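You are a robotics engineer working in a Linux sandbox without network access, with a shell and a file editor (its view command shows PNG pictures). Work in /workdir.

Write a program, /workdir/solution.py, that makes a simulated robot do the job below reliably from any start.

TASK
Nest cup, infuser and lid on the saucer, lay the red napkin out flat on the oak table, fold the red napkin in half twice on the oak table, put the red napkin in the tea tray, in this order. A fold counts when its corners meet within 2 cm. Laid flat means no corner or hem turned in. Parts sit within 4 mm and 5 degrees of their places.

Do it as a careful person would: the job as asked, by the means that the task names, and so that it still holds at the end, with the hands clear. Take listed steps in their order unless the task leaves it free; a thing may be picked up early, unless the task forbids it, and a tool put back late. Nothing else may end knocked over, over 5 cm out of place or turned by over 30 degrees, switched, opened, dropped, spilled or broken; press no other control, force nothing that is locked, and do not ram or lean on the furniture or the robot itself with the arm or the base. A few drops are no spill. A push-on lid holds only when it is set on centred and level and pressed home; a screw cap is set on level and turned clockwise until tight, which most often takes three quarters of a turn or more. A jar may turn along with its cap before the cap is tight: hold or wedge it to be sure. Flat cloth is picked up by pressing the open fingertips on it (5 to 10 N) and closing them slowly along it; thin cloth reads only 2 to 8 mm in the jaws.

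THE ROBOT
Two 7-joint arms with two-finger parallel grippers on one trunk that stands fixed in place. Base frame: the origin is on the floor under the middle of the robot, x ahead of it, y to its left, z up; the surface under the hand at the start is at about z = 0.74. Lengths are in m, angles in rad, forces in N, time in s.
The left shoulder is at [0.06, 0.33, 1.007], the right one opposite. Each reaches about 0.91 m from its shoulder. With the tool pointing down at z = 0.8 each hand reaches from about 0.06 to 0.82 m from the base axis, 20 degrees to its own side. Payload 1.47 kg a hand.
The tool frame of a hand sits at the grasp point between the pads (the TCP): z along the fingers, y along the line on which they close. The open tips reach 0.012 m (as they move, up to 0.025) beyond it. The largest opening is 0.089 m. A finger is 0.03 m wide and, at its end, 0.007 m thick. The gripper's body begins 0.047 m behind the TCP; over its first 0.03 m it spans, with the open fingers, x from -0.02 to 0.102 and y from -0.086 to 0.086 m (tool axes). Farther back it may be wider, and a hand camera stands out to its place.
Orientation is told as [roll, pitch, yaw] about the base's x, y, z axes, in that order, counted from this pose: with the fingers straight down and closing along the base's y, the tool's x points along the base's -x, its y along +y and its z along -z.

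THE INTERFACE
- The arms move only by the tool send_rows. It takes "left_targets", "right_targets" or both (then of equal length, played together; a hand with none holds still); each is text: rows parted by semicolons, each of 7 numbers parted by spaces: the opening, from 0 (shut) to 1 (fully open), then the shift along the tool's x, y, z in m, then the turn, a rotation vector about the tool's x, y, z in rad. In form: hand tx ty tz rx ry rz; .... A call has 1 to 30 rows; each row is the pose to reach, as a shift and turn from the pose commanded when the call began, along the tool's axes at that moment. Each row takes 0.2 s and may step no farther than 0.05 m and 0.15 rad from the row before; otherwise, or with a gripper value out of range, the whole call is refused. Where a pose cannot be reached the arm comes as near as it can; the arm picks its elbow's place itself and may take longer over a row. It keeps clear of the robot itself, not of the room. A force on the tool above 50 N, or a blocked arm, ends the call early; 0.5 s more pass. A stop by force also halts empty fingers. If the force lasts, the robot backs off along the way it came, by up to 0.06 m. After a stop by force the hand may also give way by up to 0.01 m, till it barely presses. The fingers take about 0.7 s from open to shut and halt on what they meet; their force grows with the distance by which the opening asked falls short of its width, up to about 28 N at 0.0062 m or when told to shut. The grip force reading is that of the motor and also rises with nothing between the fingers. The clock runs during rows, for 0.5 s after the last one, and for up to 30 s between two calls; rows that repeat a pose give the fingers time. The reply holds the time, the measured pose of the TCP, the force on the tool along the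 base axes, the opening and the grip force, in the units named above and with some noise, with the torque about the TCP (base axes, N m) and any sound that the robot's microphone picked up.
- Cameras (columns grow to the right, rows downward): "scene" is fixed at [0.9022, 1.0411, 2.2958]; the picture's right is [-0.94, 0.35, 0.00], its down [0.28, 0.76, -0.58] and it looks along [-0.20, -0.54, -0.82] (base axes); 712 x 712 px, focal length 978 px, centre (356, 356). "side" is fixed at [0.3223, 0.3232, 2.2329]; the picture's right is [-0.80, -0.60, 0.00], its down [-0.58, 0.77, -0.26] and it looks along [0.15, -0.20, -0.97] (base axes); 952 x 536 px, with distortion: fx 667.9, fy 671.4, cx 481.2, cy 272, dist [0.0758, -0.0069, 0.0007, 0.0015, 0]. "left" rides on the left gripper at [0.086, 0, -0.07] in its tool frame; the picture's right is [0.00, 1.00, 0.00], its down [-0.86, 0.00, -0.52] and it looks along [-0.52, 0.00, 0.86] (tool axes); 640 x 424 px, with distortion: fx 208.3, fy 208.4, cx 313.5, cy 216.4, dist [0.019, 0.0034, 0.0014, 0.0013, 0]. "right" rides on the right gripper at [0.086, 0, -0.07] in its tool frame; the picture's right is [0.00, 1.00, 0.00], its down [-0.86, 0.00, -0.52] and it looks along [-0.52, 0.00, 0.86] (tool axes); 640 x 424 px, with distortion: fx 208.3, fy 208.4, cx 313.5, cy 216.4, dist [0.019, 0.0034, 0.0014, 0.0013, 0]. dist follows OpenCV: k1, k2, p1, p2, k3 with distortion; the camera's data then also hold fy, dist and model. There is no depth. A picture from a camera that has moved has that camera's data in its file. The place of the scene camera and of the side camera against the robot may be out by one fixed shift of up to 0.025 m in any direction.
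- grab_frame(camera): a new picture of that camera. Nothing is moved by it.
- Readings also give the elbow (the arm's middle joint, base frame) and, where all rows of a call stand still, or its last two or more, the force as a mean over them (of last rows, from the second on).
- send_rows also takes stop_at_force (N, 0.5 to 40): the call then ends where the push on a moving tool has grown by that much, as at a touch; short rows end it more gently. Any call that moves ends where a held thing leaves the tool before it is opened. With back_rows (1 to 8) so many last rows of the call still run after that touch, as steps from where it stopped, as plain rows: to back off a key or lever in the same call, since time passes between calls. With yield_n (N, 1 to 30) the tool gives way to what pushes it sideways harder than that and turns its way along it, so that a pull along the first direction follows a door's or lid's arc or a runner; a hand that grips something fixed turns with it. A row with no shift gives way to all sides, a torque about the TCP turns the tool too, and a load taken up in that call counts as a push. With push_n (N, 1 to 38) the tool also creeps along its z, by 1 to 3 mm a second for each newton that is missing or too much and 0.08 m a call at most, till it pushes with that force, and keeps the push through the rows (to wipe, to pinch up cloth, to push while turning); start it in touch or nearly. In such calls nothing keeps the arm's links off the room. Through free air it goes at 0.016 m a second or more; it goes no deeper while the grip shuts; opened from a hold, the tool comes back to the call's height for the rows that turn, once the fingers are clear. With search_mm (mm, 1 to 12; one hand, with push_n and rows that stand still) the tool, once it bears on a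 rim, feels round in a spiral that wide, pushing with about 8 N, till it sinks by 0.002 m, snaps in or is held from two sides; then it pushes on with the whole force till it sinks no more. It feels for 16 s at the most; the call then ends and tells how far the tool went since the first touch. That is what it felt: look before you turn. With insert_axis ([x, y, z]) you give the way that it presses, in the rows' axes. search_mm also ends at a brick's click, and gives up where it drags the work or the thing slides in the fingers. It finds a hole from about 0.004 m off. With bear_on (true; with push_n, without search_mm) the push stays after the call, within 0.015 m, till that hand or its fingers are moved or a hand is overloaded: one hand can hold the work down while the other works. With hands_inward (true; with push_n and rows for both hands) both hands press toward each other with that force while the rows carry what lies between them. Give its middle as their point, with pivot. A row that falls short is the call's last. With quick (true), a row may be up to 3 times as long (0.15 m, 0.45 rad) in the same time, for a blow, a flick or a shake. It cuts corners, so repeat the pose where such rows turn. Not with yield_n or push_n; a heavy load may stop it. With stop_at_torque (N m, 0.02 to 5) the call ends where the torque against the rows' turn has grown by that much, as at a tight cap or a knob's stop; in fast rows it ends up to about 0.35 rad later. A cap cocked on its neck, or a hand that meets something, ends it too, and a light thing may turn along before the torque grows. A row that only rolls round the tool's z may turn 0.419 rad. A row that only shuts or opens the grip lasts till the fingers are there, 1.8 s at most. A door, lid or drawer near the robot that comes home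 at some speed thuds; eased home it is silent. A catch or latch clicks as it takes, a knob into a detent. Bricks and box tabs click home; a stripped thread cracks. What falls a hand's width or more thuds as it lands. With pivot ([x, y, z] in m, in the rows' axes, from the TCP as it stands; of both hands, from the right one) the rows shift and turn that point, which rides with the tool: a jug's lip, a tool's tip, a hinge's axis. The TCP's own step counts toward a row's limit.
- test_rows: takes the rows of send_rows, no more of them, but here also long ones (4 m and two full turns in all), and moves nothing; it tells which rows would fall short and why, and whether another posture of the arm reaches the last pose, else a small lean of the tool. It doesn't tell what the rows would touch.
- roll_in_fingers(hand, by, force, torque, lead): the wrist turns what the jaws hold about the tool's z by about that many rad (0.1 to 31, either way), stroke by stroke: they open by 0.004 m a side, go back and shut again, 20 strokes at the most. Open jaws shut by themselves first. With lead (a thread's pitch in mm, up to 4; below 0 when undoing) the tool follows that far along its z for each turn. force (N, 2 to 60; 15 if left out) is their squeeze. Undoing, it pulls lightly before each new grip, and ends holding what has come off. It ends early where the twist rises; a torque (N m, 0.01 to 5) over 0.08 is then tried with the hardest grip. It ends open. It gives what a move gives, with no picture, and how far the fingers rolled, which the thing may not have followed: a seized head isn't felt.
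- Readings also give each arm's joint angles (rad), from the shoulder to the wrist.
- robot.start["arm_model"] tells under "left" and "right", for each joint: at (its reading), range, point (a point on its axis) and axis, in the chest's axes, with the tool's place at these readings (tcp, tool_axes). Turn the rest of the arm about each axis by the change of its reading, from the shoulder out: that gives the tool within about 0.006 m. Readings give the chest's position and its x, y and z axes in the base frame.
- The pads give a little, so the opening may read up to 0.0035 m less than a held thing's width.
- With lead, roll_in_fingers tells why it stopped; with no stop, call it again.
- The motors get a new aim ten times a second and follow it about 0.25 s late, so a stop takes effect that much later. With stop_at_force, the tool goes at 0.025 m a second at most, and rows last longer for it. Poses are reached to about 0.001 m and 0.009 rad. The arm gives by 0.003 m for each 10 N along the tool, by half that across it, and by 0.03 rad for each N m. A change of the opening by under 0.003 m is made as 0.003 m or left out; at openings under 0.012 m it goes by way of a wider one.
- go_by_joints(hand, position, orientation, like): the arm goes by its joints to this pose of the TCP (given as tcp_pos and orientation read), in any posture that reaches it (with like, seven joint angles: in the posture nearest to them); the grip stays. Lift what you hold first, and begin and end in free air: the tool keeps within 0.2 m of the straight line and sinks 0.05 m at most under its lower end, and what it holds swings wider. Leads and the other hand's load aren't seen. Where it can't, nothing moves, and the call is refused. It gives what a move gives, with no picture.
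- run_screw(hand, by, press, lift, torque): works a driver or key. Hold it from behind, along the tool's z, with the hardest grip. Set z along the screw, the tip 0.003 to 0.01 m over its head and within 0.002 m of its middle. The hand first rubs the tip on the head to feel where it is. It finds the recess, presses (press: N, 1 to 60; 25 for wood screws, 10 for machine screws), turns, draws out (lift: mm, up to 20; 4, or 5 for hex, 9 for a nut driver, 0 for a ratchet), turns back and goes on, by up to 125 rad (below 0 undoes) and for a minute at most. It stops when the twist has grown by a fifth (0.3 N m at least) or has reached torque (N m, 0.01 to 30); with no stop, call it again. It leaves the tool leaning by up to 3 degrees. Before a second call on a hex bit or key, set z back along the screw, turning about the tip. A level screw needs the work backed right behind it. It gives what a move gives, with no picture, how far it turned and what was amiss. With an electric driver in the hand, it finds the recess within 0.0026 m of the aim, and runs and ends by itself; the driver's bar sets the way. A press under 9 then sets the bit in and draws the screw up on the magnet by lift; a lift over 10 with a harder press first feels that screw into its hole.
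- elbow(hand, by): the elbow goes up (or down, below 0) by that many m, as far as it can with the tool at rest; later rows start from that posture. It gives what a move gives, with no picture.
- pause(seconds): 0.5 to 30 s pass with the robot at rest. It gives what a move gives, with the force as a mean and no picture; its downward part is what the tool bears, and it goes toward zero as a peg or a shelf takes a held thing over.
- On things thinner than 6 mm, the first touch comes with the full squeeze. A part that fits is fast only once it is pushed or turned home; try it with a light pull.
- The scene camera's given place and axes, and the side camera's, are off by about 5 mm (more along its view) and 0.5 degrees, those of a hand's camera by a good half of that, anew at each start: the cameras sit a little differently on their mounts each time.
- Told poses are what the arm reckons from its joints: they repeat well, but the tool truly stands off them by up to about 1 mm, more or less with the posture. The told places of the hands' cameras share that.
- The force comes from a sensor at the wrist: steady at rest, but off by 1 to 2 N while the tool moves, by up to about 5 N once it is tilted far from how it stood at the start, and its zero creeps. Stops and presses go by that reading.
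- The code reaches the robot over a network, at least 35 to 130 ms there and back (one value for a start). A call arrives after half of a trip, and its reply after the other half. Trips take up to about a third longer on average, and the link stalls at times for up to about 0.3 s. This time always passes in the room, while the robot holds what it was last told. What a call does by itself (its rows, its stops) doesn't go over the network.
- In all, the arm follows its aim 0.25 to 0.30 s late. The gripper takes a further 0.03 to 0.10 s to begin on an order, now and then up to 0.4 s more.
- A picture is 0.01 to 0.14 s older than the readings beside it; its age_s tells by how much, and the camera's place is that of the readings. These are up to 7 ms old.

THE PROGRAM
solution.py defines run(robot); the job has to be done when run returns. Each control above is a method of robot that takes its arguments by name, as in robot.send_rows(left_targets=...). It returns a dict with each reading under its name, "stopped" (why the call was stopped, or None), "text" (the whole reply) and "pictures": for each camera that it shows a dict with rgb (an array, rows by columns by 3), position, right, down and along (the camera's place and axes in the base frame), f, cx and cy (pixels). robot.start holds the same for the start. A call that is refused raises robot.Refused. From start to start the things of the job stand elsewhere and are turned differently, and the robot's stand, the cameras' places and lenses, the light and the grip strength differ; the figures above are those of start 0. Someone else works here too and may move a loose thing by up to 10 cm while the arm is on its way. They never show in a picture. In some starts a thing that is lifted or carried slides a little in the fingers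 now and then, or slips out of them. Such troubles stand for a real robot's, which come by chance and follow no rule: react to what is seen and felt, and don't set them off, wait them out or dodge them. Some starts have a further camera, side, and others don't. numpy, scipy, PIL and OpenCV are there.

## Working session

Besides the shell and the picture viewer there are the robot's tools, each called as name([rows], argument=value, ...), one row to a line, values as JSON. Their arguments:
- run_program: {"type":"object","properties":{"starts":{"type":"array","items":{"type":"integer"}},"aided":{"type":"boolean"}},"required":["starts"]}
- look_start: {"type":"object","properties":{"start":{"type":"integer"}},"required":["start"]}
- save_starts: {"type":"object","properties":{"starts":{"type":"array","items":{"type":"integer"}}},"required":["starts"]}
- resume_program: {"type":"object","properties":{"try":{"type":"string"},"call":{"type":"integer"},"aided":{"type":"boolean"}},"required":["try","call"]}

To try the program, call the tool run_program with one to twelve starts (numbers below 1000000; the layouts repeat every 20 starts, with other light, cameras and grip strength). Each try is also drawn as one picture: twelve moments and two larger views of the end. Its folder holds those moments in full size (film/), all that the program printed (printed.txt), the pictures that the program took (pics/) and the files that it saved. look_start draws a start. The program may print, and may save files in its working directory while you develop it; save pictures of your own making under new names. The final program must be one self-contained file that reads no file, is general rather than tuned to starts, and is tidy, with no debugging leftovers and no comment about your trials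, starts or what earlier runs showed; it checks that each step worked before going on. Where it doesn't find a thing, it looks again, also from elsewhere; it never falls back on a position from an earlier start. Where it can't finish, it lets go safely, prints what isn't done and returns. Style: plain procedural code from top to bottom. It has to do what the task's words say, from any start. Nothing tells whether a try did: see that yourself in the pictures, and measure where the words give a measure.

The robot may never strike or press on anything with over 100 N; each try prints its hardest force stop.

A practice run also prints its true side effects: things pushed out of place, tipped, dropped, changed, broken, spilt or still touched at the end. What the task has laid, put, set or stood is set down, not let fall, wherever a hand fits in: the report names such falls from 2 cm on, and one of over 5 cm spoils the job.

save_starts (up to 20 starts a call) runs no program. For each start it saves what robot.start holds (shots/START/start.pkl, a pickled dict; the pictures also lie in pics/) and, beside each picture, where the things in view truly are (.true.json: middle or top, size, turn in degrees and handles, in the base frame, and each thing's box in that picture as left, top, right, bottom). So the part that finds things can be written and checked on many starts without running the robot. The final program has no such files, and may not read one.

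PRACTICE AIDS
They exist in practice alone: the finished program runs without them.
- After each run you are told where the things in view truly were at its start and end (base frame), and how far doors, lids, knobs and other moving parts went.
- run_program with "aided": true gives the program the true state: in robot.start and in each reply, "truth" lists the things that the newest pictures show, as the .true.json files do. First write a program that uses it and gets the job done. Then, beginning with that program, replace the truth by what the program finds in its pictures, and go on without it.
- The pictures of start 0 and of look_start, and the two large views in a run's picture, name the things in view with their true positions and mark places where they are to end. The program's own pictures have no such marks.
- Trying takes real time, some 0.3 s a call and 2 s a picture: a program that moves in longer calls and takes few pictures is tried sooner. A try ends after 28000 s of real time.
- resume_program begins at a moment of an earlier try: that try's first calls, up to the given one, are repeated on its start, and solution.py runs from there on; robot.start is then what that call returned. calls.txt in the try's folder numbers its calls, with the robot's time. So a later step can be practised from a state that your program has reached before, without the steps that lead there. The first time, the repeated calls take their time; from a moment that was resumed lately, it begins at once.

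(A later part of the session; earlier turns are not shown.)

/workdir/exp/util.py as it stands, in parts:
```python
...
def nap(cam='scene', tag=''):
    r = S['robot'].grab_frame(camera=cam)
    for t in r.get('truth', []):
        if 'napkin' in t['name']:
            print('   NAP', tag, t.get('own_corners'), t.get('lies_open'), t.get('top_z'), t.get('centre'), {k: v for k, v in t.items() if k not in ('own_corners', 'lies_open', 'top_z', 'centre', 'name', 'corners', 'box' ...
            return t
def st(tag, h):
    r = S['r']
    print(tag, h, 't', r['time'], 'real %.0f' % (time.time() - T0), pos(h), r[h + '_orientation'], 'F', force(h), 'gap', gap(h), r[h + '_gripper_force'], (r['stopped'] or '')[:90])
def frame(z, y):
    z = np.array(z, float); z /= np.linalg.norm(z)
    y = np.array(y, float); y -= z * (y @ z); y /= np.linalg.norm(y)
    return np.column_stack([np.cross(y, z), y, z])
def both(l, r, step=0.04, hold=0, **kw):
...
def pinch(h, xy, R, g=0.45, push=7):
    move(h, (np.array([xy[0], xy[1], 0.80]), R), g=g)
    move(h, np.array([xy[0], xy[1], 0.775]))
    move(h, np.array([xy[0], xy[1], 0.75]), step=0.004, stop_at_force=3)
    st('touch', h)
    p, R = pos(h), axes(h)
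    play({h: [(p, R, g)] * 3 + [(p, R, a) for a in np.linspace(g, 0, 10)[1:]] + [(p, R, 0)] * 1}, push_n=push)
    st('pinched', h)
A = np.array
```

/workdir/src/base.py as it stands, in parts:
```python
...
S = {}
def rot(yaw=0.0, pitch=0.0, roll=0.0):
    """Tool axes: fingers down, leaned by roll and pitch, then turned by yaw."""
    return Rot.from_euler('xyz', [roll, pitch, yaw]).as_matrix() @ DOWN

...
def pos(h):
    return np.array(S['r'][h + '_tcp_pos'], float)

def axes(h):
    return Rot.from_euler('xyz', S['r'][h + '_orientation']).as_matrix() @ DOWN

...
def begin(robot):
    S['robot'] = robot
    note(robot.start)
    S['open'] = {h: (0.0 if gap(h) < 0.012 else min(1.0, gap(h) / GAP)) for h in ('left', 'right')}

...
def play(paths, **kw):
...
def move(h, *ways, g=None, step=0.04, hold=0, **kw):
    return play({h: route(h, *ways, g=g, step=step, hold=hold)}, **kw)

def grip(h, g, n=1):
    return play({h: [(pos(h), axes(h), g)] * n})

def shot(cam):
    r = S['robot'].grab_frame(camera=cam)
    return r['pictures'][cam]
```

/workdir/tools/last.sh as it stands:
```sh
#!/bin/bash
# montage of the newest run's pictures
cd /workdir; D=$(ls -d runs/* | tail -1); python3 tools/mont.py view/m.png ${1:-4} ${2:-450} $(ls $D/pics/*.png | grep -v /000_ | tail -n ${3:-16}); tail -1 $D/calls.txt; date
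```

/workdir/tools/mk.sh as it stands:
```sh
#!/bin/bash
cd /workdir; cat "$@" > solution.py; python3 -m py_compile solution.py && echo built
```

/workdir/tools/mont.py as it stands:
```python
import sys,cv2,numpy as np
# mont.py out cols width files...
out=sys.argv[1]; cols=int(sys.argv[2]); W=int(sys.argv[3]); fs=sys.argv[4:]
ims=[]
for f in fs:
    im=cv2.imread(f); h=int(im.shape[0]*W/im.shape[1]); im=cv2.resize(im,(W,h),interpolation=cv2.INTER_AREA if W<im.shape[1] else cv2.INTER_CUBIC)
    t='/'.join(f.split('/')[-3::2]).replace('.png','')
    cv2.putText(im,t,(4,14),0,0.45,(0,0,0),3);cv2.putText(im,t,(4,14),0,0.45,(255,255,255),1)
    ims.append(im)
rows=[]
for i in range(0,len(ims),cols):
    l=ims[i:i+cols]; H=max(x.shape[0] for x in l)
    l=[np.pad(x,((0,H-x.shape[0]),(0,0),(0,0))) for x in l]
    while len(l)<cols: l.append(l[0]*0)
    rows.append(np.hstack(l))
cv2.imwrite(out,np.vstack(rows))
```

View /workdir/view/m.png

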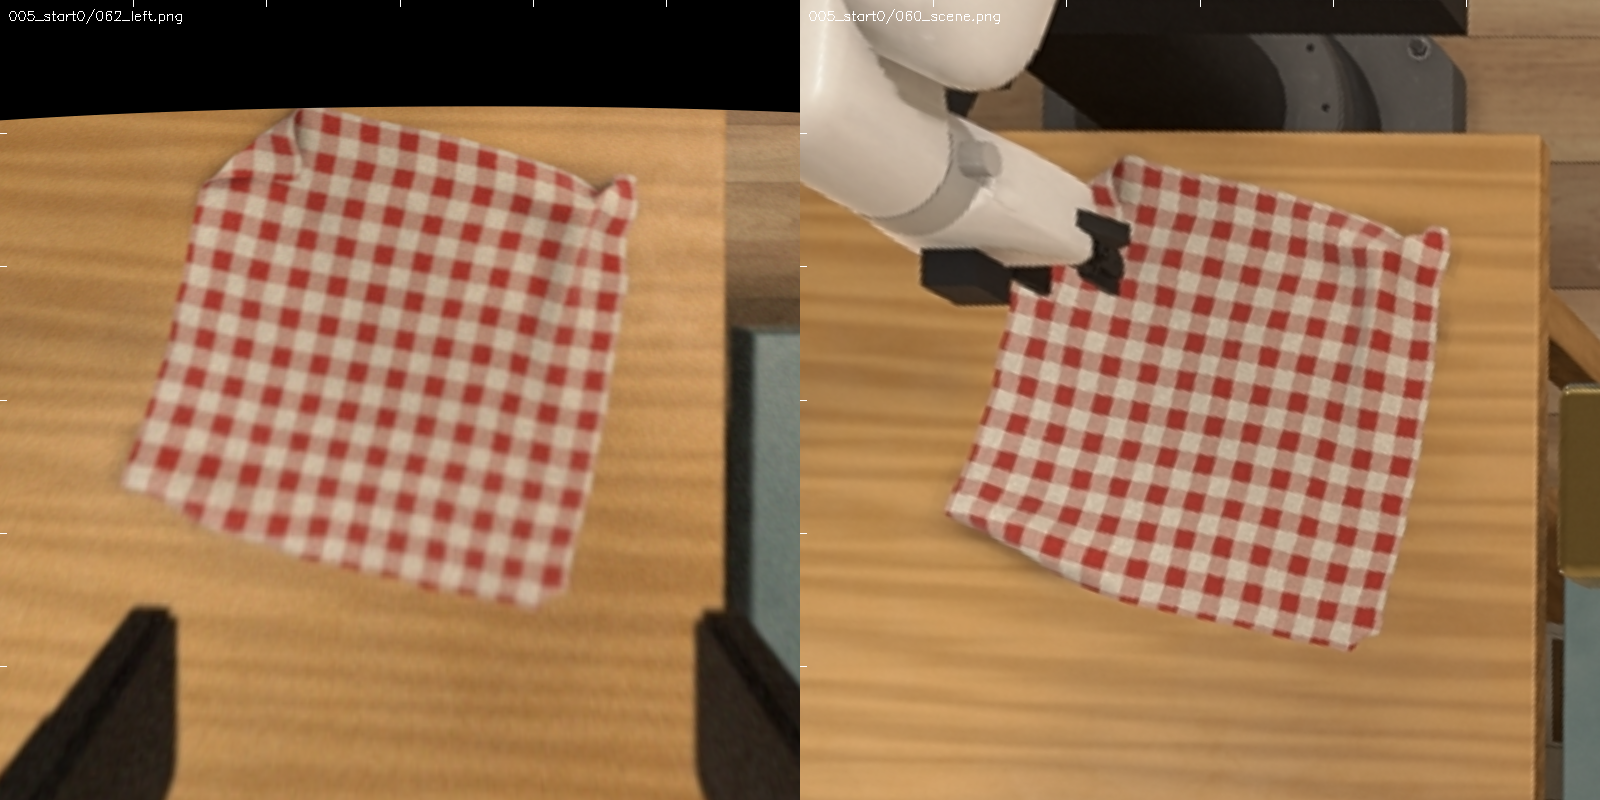

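```bash
cd /workdir; cat > exp/e4.py <<'E'
def run(robot):
    begin(robot)
    Rr = axes('right'); Rl = axes('left')
    both([(A([0.71, 0.45, 1.14]), rot(0, -0.5))], [(A([0.71, 0.14, 1.12]), frame([0.6, 0.6, -0.5], [1, 0, 0]))], step=0.02, hold=3)
    st('spread', 'right'); st('spread', 'left'); nap()
    both([A([0.62, 0.45, 1.05]), A([0.42, 0.45, 0.83]), (A([0.35, 0.45, 0.77]), rot())], [A([0.62, 0.14, 1.03]), A([0.42, 0.14, 0.82]), (A([0.33, 0.13, 0.765]), frame([0.6, 0.6, -0.6], [1, -1, 0]))], step=0.025)
    st('laid', 'right'); st('laid', 'left'); nap(); shot('right'); shot('left')
    play({h: [(pos(h), axes(h), 0.4)] * 2 for h in ('left', 'right')})
    nap(); shot('right'); shot('left')
    both([A([0.35, 0.45, 0.82]), (A([0.45, 0.30, 1.0]), rot())], [A([0.30, 0.10, 0.80]), A([0.35, -0.1, 1.0])])
    nap(); grip('left', 1.0); shot('left')
E
tools/mk.sh src/base.py exp/util.py exp/e4.py;
```

```text
built
```

resume_program(try="004_start0", call=39, aided=true)

```text
start 0: the program ran to its end; ended at 71 s after 14 calls; force stops 0; side effects: none; picture: runs/006_start0/film.png
truly, at the start (base frame, m): green cup middle [0.584, -0.339, 0.783], turned -108.0 degrees; steel infuser middle [0.48, -0.305, 0.777], turned -108.0 degrees; green lid middle [0.563, -0.227, 0.761], turned -108.0 degrees; red napkin middle [0.708, 0.429, 0.758], its own corners [[0.748, 0.464, 0.741], [0.803, 0.397, 0.744], [0.682, 0.284, 0.741], [0.596, 0.501, 0.741]], 32% lying open; oak table top [0.674, -0.085, 0.74], turned 90.0 degrees; tea tray top [0.538, -0.303, 0.746], turned 72.0 degrees; tea tray middle [0.538, -0.303, 0.751], turned 72.0 degrees; saucer middle [0.49, -0.453, 0.752], turned -108.0 degrees
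truly, at the end (base frame, m): green cup middle [0.584, -0.339, 0.783], turned -108.0 degrees; steel infuser middle [0.48, -0.305, 0.777], turned -108.0 degrees; green lid middle [0.563, -0.227, 0.761], turned -108.0 degrees; red napkin middle [0.556, 0.171, 0.75], its own corners [[0.604, 0.169, 0.741], [0.334, 0.141, 0.742], [0.576, 0.159, 0.741], [0.662, 0.179, 0.741]], 52% lying open; oak table top [0.674, -0.085, 0.74], turned 90.0 degrees; tea tray top [0.538, -0.303, 0.746], turned 72.0 degrees; tea tray middle [0.538, -0.303, 0.751], turned 72.0 degrees
spread right t 57.7 real 7 [0.7107 0.1397 1.1194] [0.655, 0.879, -1.573] F [2.1 0.9 1.7] gap 0.0016 27.8 stopped in row 10 (left hand): the held thing left the tool; the commanded pose is now the
spread left t 57.7 real 7 [0.7107 0.4505 1.1407] [0.003, -0.505, -0.005] F [ 1.   0.4 -0.5] gap 0.0 12.2 stopped in row 10 (left hand): the held thing left the tool; the commanded pose is now the
   NAP  [[0.689, 0.071, 0.845], [0.71, 0.147, 1.127], [0.715, 0.032, 0.877], [0.726, 0.142, 0.754]] 0.14 1.14 [0.716, 0.116, 0.917] {}
laid right t 63.1 real 26 [0.3306 0.1302 0.7666] [0.0, 0.963, -2.361] F [3.1 1.5 4.9] gap 0.0016 27.8 
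laid left t 63.1 real 26 [0.3496 0.4506 0.7702] [0.005, 0.002, -0.002] F [ 0.   0.1 -0.1] gap 0.0 12.3 
   NAP  [[0.604, 0.169, 0.741], [0.335, 0.135, 0.775], [0.576, 0.159, 0.741], [0.662, 0.179, 0.741]] 0.51 0.791 [0.555, 0.17, 0.753] {}
   NAP  [[0.604, 0.169, 0.741], [0.334, 0.142, 0.742], [0.576, 0.159, 0.741], [0.662, 0.179, 0.741]] 0.52 0.783 [0.556, 0.171, 0.75] {}
   NAP  [[0.604, 0.169, 0.741], [0.334, 0.141, 0.742], [0.576, 0.159, 0.741], [0.662, 0.179, 0.741]] 0.52 0.783 [0.556, 0.171, 0.75] {}
```

```bash
cd /workdir; tools/last.sh 3 560 9
```

```text
53 71.3 s grab_frame
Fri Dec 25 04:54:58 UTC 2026
```

View /workdir/view/m.png

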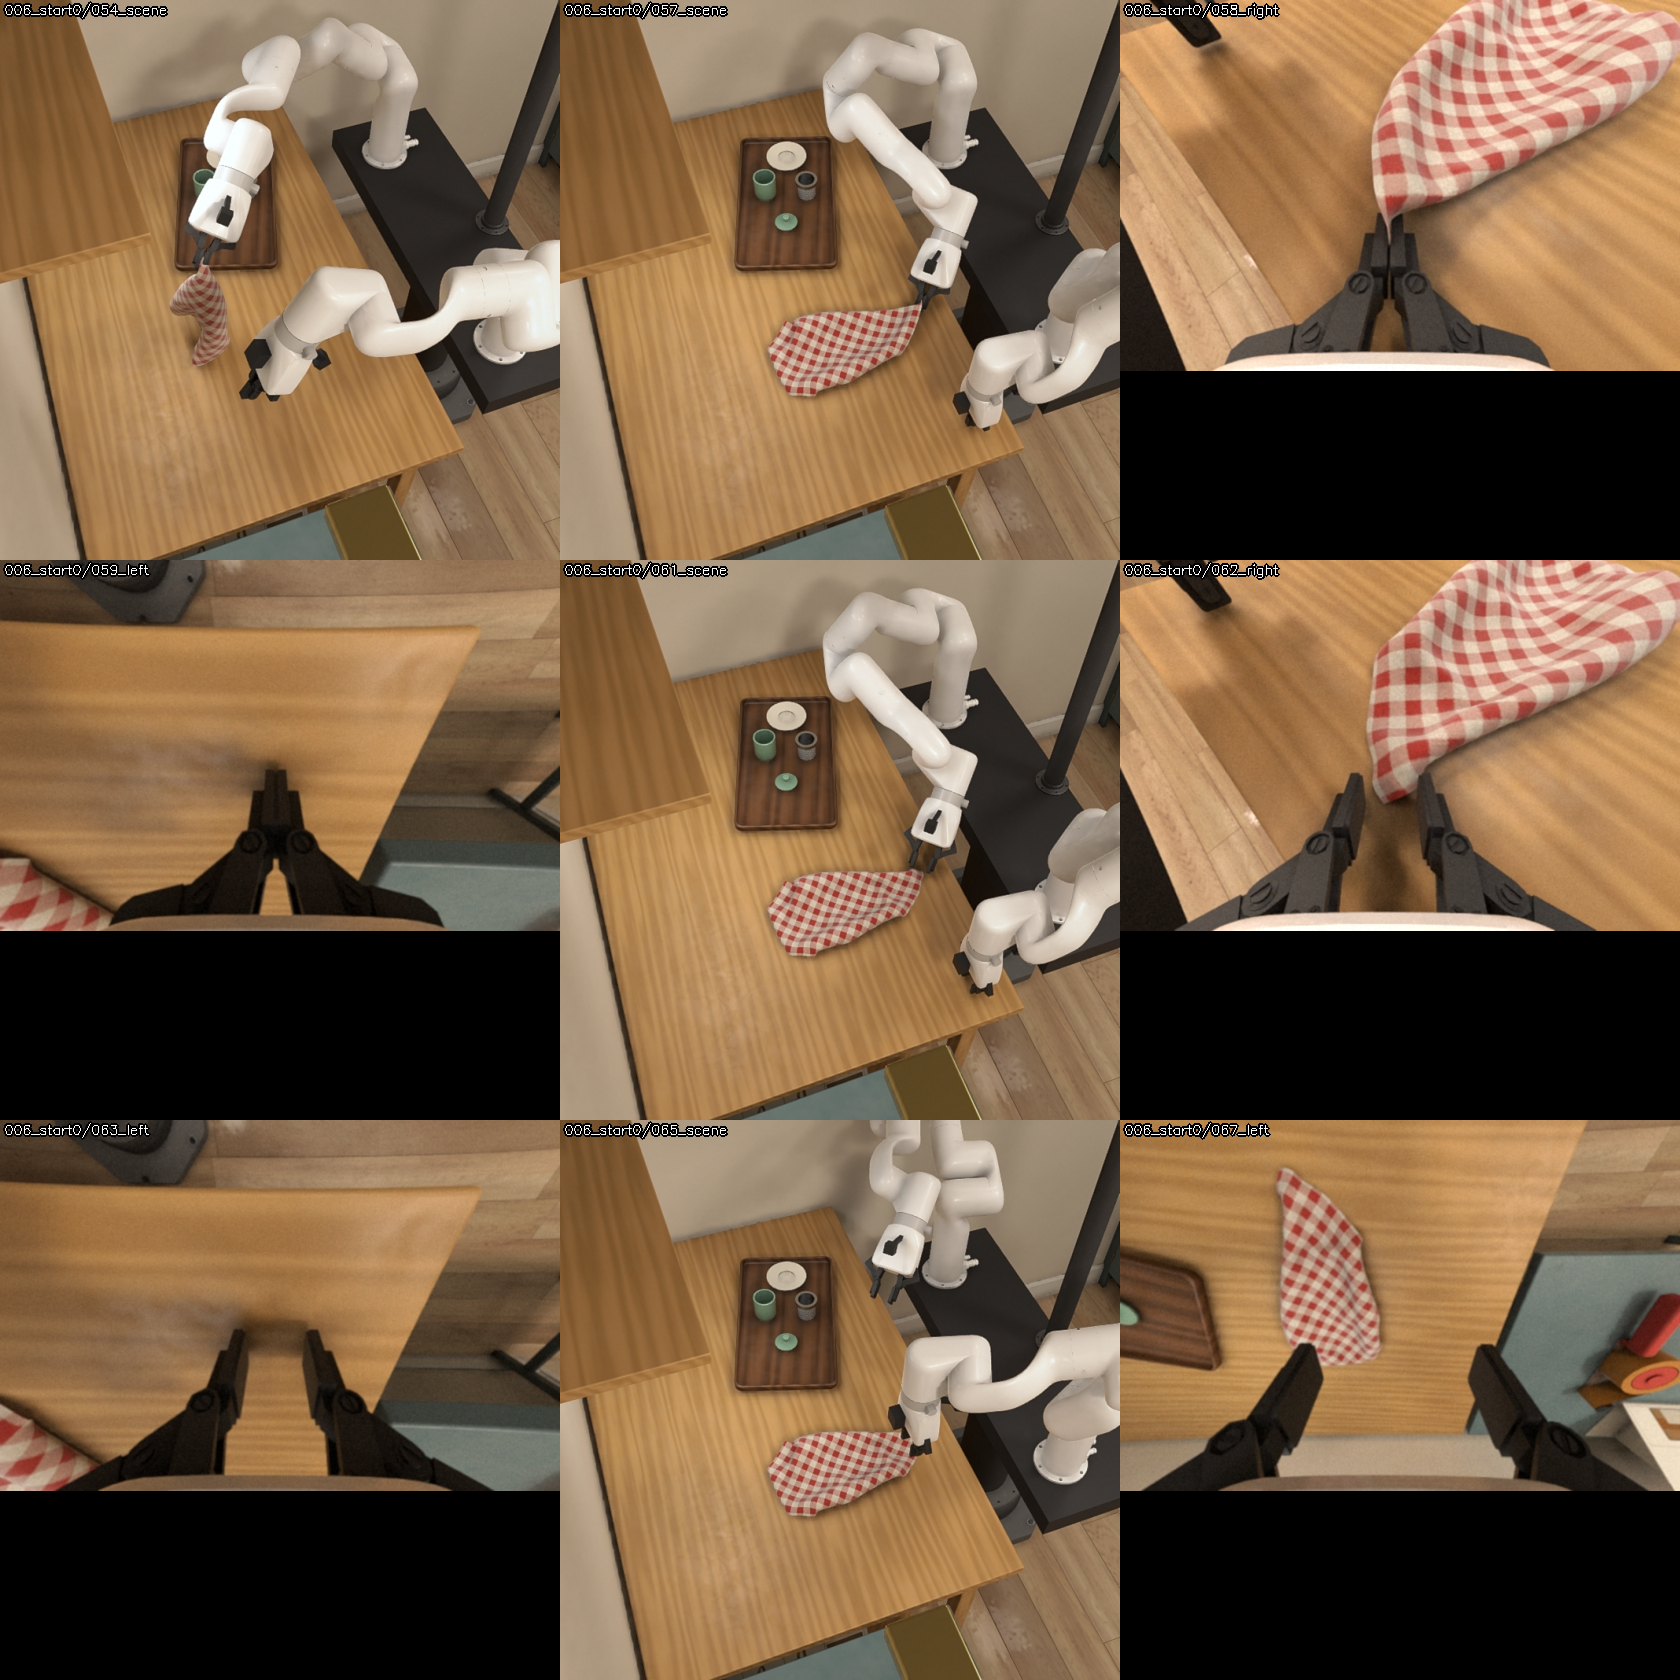

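```bash
cd /workdir; cat > exp/e4.py <<'E'
def run(robot):
    begin(robot)
    Rr = axes('right'); Rl = axes('left')
    both([(A([0.72, 0.43, 1.14]), rot(0, -0.4))], [(A([0.72, 0.15, 1.12]), frame([0.5, 0.7, -0.5], [1, -0.5, 0]))], step=0.02, hold=3)
    st('spread', 'right'); st('spread', 'left'); nap()
    both([A([0.63, 0.43, 1.05]), A([0.42, 0.43, 0.83]), (A([0.35, 0.43, 0.77]), rot())], [A([0.63, 0.15, 1.03]), A([0.42, 0.15, 0.82]), (A([0.33, 0.15, 0.765]), frame([0.6, 0.6, -0.6], [1, -1, 0]))], step=0.025)
    st('laid', 'right'); st('laid', 'left'); nap(); shot('right'); shot('left')
    play({h: [(pos(h), axes(h), 0.4)] * 2 for h in ('left', 'right')})
    nap(); shot('right'); shot('left')
    both([A([0.35, 0.43, 0.82]), (A([0.45, 0.30, 1.0]), rot())], [A([0.30, 0.12, 0.80]), A([0.35, -0.1, 1.0])])
    nap(); grip('left', 1.0); shot('left')
E
tools/mk.sh src/base.py exp/util.py exp/e4.py;
```

```text
built
```

resume_program(try="004_start0", call=39, aided=true)

```text
start 0: the program ran to its end; ended at 71 s after 14 calls; force stops 0; side effects: none; picture: runs/007_start0/film.png
truly, at the start (base frame, m): green cup middle [0.584, -0.339, 0.783], turned -108.0 degrees; steel infuser middle [0.48, -0.305, 0.777], turned -108.0 degrees; green lid middle [0.563, -0.227, 0.761], turned -108.0 degrees; red napkin middle [0.708, 0.429, 0.758], its own corners [[0.748, 0.464, 0.741], [0.803, 0.397, 0.744], [0.682, 0.284, 0.741], [0.596, 0.501, 0.741]], 32% lying open; oak table top [0.674, -0.085, 0.74], turned 90.0 degrees; tea tray top [0.538, -0.303, 0.746], turned 72.0 degrees; tea tray middle [0.538, -0.303, 0.751], turned 72.0 degrees; saucer middle [0.49, -0.453, 0.752], turned -108.0 degrees
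truly, at the end (base frame, m): green cup middle [0.584, -0.339, 0.783], turned -108.0 degrees; steel infuser middle [0.48, -0.305, 0.777], turned -108.0 degrees; green lid middle [0.563, -0.227, 0.761], turned -108.0 degrees; red napkin middle [0.49, 0.314, 0.745], its own corners [[0.652, 0.158, 0.743], [0.321, 0.159, 0.741], [0.357, 0.442, 0.741], [0.63, 0.46, 0.741]], 84% lying open; oak table top [0.674, -0.085, 0.74], turned 90.0 degrees; tea tray top [0.538, -0.303, 0.746], turned 72.0 degrees; tea tray middle [0.538, -0.303, 0.751], turned 72.0 degrees
spread right t 58.2 real 8 [0.7207 0.1497 1.1195] [0.129, 1.038, -2.034] F [2.1 1.4 2.3] gap 0.0016 27.8 
spread left t 58.2 real 8 [0.7202 0.4299 1.1408] [0.001, -0.407, 0.002] F [ 0.7 -0.2 -0.6] gap 0.0012 20.3 
   NAP  [[0.738, 0.176, 0.817], [0.721, 0.152, 1.12], [0.737, 0.449, 1.098], [0.732, 0.422, 0.857]] 0.09 1.146 [0.742, 0.314, 0.996] {}
laid right t 63.8 real 27 [0.3322 0.1525 0.7665] [0.009, 0.965, -2.354] F [ 4.6 -0.1  6.3] gap 0.0016 27.8 
laid left t 63.8 real 27 [0.3492 0.4312 0.7709] [0.0, 0.007, -0.003] F [-0.2 -0.4  0.3] gap 0.0007 20.2 
   NAP  [[0.652, 0.158, 0.743], [0.334, 0.154, 0.767], [0.364, 0.448, 0.741], [0.631, 0.459, 0.741]] 0.8 0.787 [0.492, 0.312, 0.751] {}
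   NAP  [[0.652, 0.158, 0.743], [0.33, 0.163, 0.773], [0.367, 0.452, 0.741], [0.63, 0.46, 0.741]] 0.82 0.778 [0.491, 0.313, 0.747] {}
   NAP  [[0.652, 0.158, 0.743], [0.321, 0.159, 0.741], [0.357, 0.442, 0.741], [0.63, 0.46, 0.741]] 0.84 0.778 [0.49, 0.314, 0.745] {}
```

```bash
cd /workdir; tools/last.sh 3 560 8
```

```text
53 70.9 s grab_frame
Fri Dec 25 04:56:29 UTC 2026
```

View /workdir/view/m.png

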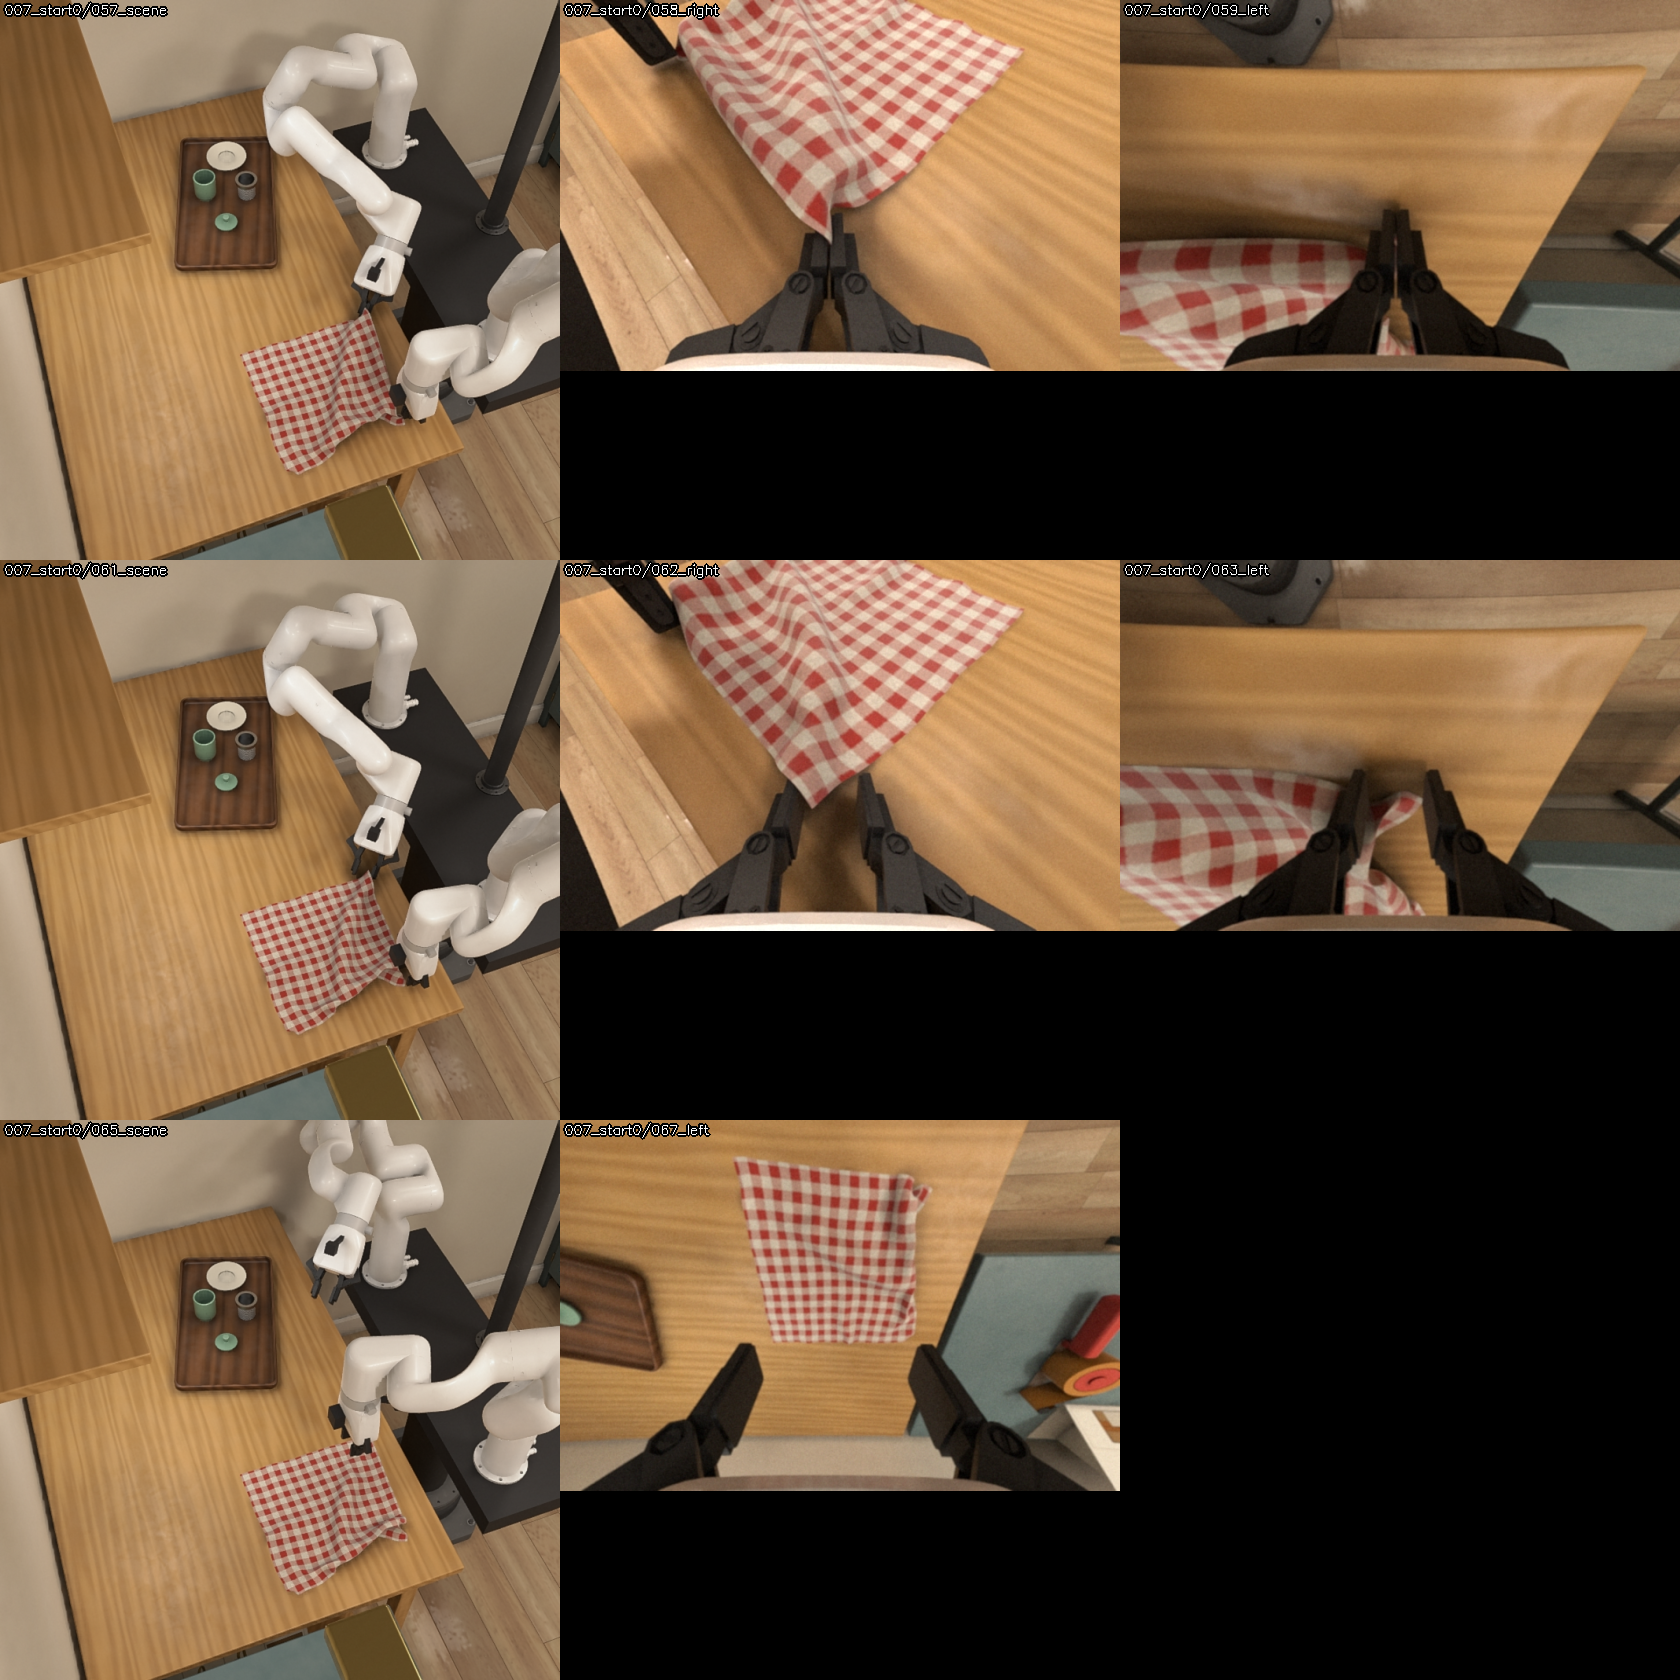

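```bash
cd /workdir; cat >> exp/util.py <<'E'
def yaw_for(h, ang):
    """yaw equal to ang modulo pi inside the hand's range"""
    lo = -0.15 if h == 'left' else -np.pi + 0.15
    return (ang - lo) % np.pi + lo
def turn_to(h, p, yaw, **kw):
    cur = S['r'][h + '_orientation'][2]
    if h == 'left' and cur < -1: cur += 2 * np.pi
    if h == 'right' and cur > 1: cur -= 2 * np.pi
    p0 = pos(h)
    move(h, ((p0 + p) / 2, rot((cur + yaw) / 2)), (p, rot(yaw)), **kw)
E
cat > exp/e5.py <<'E'
def run(robot):
    begin(robot)
    t = nap()
    c = A(t['own_corners'])
    for h, i, inward in (('left', 0, A([-1, 1]) / 2 ** .5), ('right', 1, A([1, 1]) / 2 ** .5)):
        xy = c[i][:2] + 0.022 * inward
        yaw = yaw_for(h, np.arctan2(inward[1], inward[0]))
        turn_to(h, A([xy[0], xy[1], 0.85]), yaw, g=0.4)
        pinch(h, xy, rot(yaw), g=0.4)
        shot(h)
        move(h, pos(h) + [0, 0, 0.03], step=0.01)
        st('up', h); nap(h)
    both([pos('left') + [0, 0, 0.15], (A([0.62, 0.30, 1.15]), rot(np.pi / 2)), (A([0.55, 0.42, 1.15]), rot(np.pi / 4))], [pos('right') + [0.02, 0, 0.15], A([0.45, 0.10, 1.15]), A([0.55, 0.14, 1.15])], step=0.025, hold=2)
    st('up', 'left'); st('up', 'right'); nap(); shot('left'); shot('right')
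E
tools/mk.sh src/base.py exp/util.py exp/e5.py;
```

```text
built
```

resume_program(try="007_start0", call=53, aided=true)

```text
start 0: the program crashed; ended at 91 s after 14 calls; force stops 0; side effects: napkin is still touched; picture: runs/008_start0/film.png
truly, at the start (base frame, m): green cup middle [0.584, -0.339, 0.783], turned -108.0 degrees; steel infuser middle [0.48, -0.305, 0.777], turned -108.0 degrees; green lid middle [0.563, -0.227, 0.761], turned -108.0 degrees; red napkin middle [0.708, 0.429, 0.758], its own corners [[0.748, 0.464, 0.741], [0.803, 0.397, 0.744], [0.682, 0.284, 0.741], [0.596, 0.501, 0.741]], 32% lying open; oak table top [0.674, -0.085, 0.74], turned 90.0 degrees; tea tray top [0.538, -0.303, 0.746], turned 72.0 degrees; tea tray middle [0.538, -0.303, 0.751], turned 72.0 degrees; saucer middle [0.49, -0.453, 0.752], turned -108.0 degrees
truly, at the end (base frame, m): green cup middle [0.584, -0.339, 0.783], turned -108.0 degrees; steel infuser middle [0.48, -0.305, 0.777], turned -108.0 degrees; green lid middle [0.563, -0.227, 0.761], turned -108.0 degrees; red napkin middle [0.493, 0.313, 0.746], its own corners [[0.651, 0.158, 0.778], [0.331, 0.153, 0.741], [0.356, 0.442, 0.741], [0.629, 0.461, 0.741]], 83% lying open; oak table top [0.674, -0.085, 0.74], turned 90.0 degrees; tea tray top [0.538, -0.303, 0.746], turned 72.0 degrees; tea tray middle [0.538, -0.303, 0.751], turned 72.0 degrees; tap leaflet middle [0.805, 0.425, 0.525], turned -179.0 degrees
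   NAP  [[0.652, 0.158, 0.743], [0.321, 0.159, 0.741], [0.357, 0.442, 0.741], [0.63, 0.46, 0.741]] 0.84 0.778 [0.49, 0.314, 0.745] {}
touch left t 79.4 real 46 [0.6362 0.1723 0.7659] [-0.002, 0.003, 2.358] F [-0.1  0.   0.7] gap 0.0352 0.1 stopped in row 5 (left hand): the force on the tool changed by as much as was asked; the c
pinched left t 84.0 real 59 [0.6379 0.173  0.7658] [0.0, 0.003, 2.357] F [-1.5 -0.1  7.7] gap 0.0021 22.8 
up left t 85.6 real 65 [0.6361 0.1728 0.7906] [0.002, 0.0, 2.356] F [ 0.  -0.1 -0.4] gap 0.0021 22.9 
   NAP  [[0.651, 0.158, 0.778], [0.331, 0.153, 0.741], [0.356, 0.442, 0.741], [0.629, 0.461, 0.741]] 0.83 0.778 [0.493, 0.313, 0.746] {}
Traceback (most recent call last):
  File "solution.py", line 136, in run
    pinch(h, xy, rot(yaw), g=0.4)
    ~~~~~^^^^^^^^^^^^^^^^^^^^^^^^
  File "solution.py", line 112, in pinch
    move(h, np.array([xy[0], xy[1], 0.75]), step=0.004, stop_at_force=3)
    ~~~~^^^^^^^^^^^^^^^^^^^^^^^^^^^^^^^^^^^^^^^^^^^^^^^^^^^^^^^^^^^^^^^^
  File "solution.py", line 74, in move
    return play({h: route(h, *ways, g=g, step=step, hold=hold)}, **kw)
  File "solution.py", line 49, in play
    r = note(S['robot'].send_rows(**args, **kw))
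             ~~~~~~~~~~~~~~~~~~~~^^^^^^^^^^^^^^
Refused: row 1 steps farther than a row can; nothing moved
```

```bash
cd /workdir; tools/last.sh 3 560 7
```

```text
66 90.8 s send_rows
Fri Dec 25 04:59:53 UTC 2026
```

View /workdir/view/m.png

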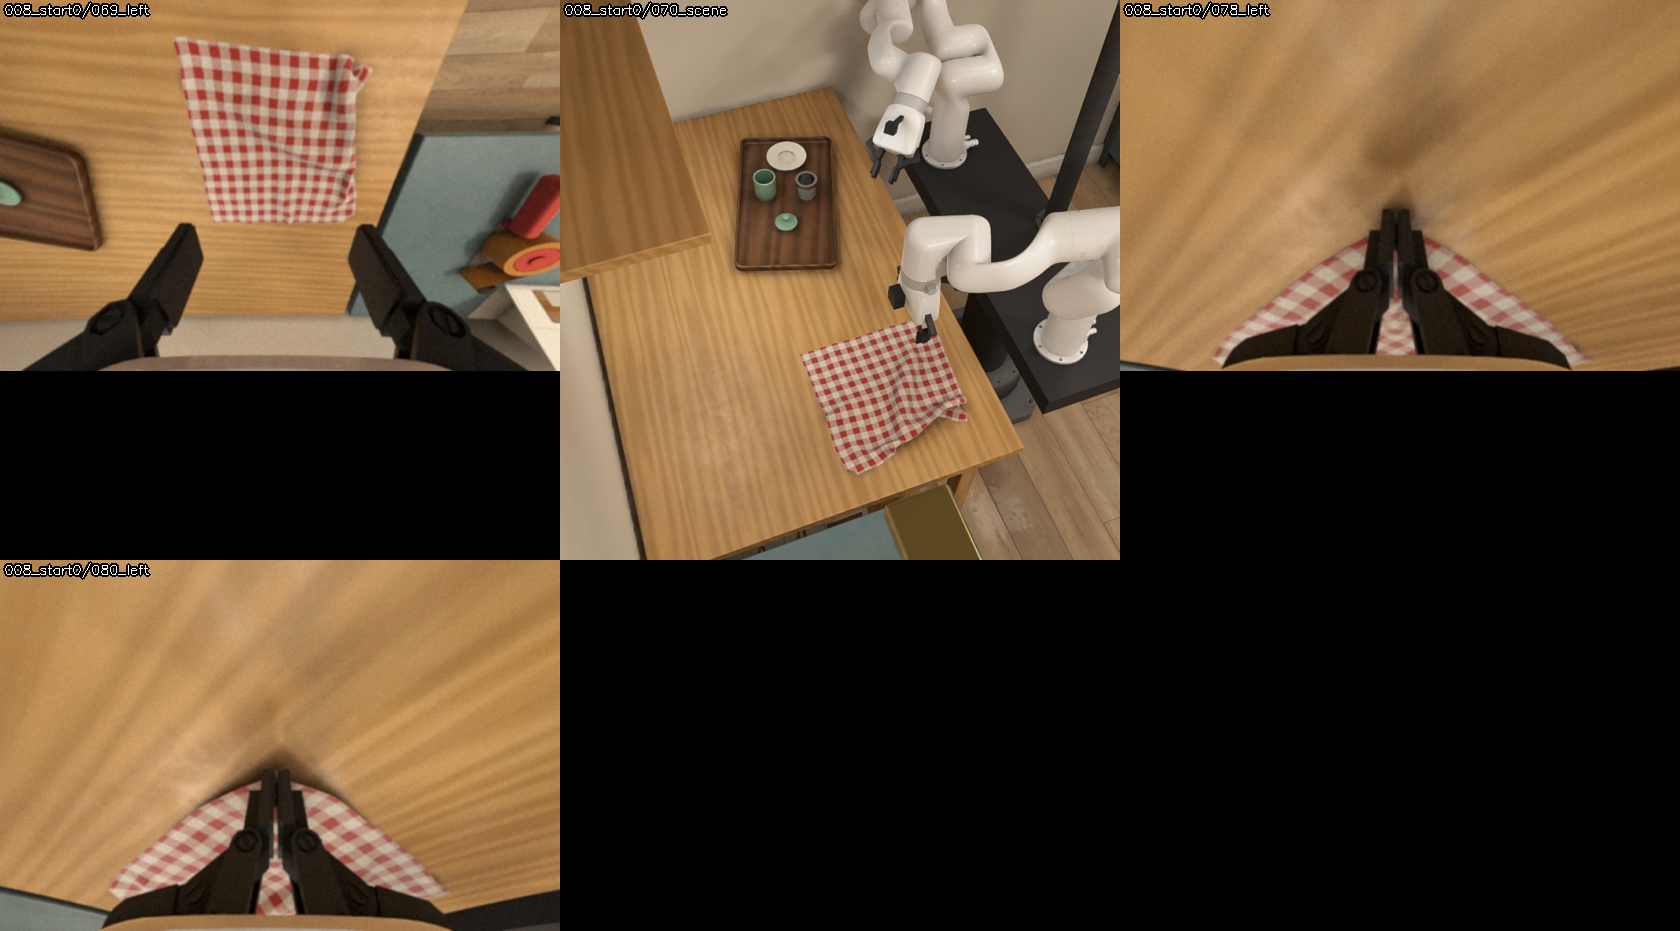

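View /workdir/runs/008_start0/film.png

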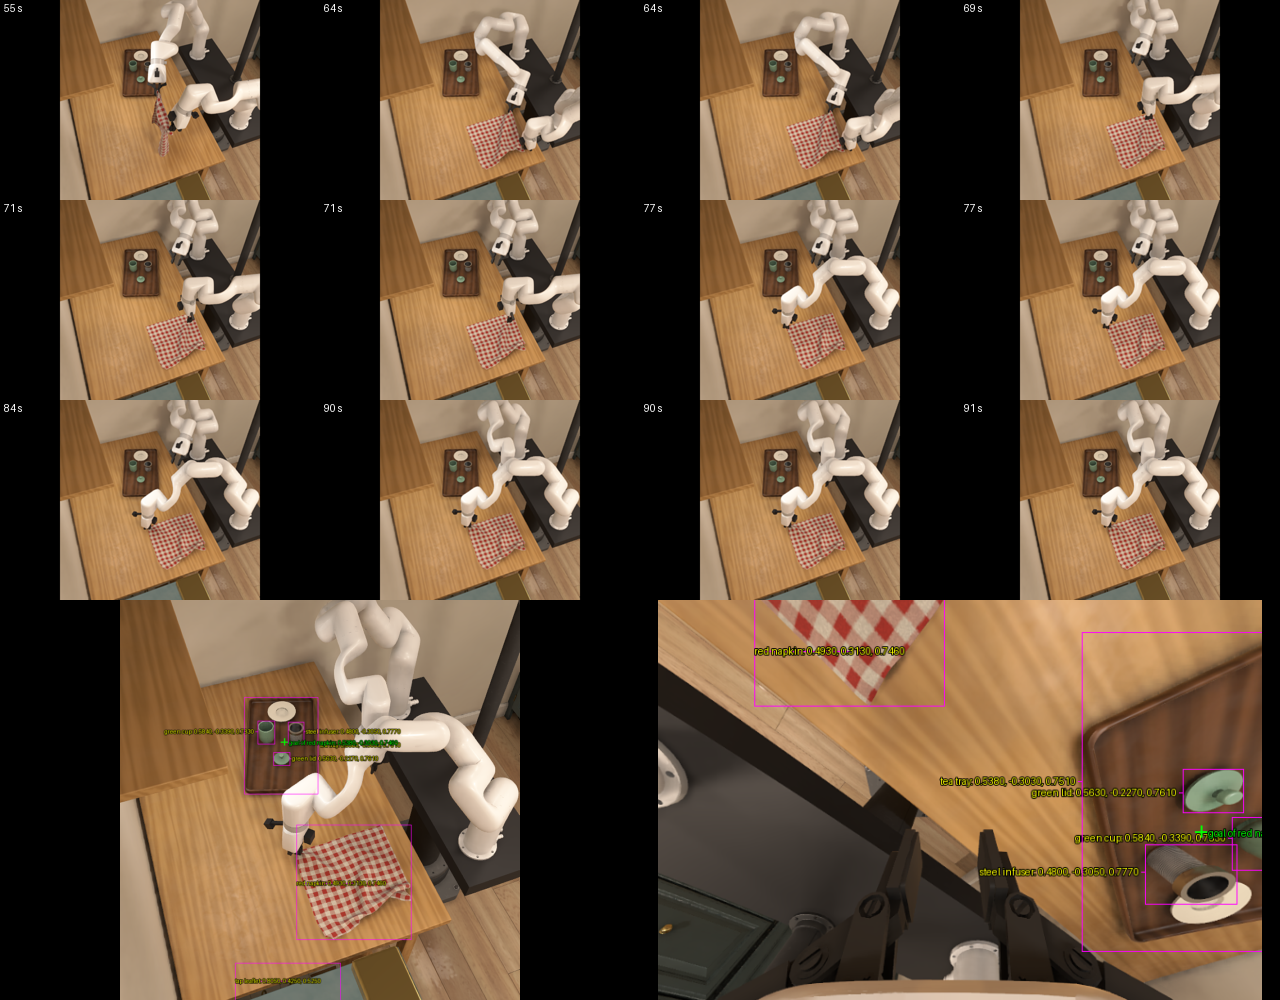

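```bash
cd /workdir; tail -16 runs/008_start0/calls.txt
```

```text
51 69.3 s grab_frame
52 70.8 s send_rows
53 70.9 s grab_frame
54 71.1 s grab_frame
55 75.8 s send_rows
56 76.8 s send_rows
57 77.8 s send_rows
58 79.4 s send_rows
59 84.0 s send_rows
60 84.2 s grab_frame
61 85.6 s send_rows
62 85.7 s grab_frame
63 88.0 s send_rows
64 88.9 s send_rows
65 89.7 s send_rows
66 90.8 s send_rows
```

```bash
cd /workdir; cat >> exp/util.py <<'E'
def lean(yaw, d, t):
    """tool turned by yaw, its fingers then leaned by t toward the direction d (angle)"""
    return Rot.from_rotvec(A([np.sin(d), -np.cos(d), 0]) * t).as_matrix() @ rot(yaw)
def rel(t, h):
    return np.round(A(t['own_corners']) - pos(h), 3).tolist()
E
cat > exp/e6.py <<'E'
def run(robot):
    begin(robot)
    move('right', (A([0.40, -0.22, 1.05]), frame([0.25, 0.8, -0.25], [1, 0, 0])), g=1.0)
    move('left', A([0.60, 0.2, 1.0]), A([0.52, 0.2, 1.27]), step=0.03, hold=3)
    st('up', 'left'); print(S['r']['left_elbow'])
    for yaw in (2.356, 1.57, 0.785):
        move('left', (pos('left'), rot(yaw)), hold=2)
        print(yaw, rel(nap('right'), 'left'))
    for yaw in (0.785, 2.356, 3.9):
        move('left', (A([0.62, 0.22, 1.25]), lean(yaw, -0.2, 0.3)), hold=2)
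        st('top', 'left')
        move('left', A([0.58, 0.25, 1.16]), (A([0.33, 0.43, 0.80]), rot(yaw)), step=0.03)
        st('down', 'left')
        nap('right'); nap('scene')
        move('left', A([0.4, 0.38, 1.0]), A([0.52, 0.25, 1.26]), step=0.035)
E
tools/mk.sh src/base.py exp/util.py exp/e6.py;
```

```text
built
```

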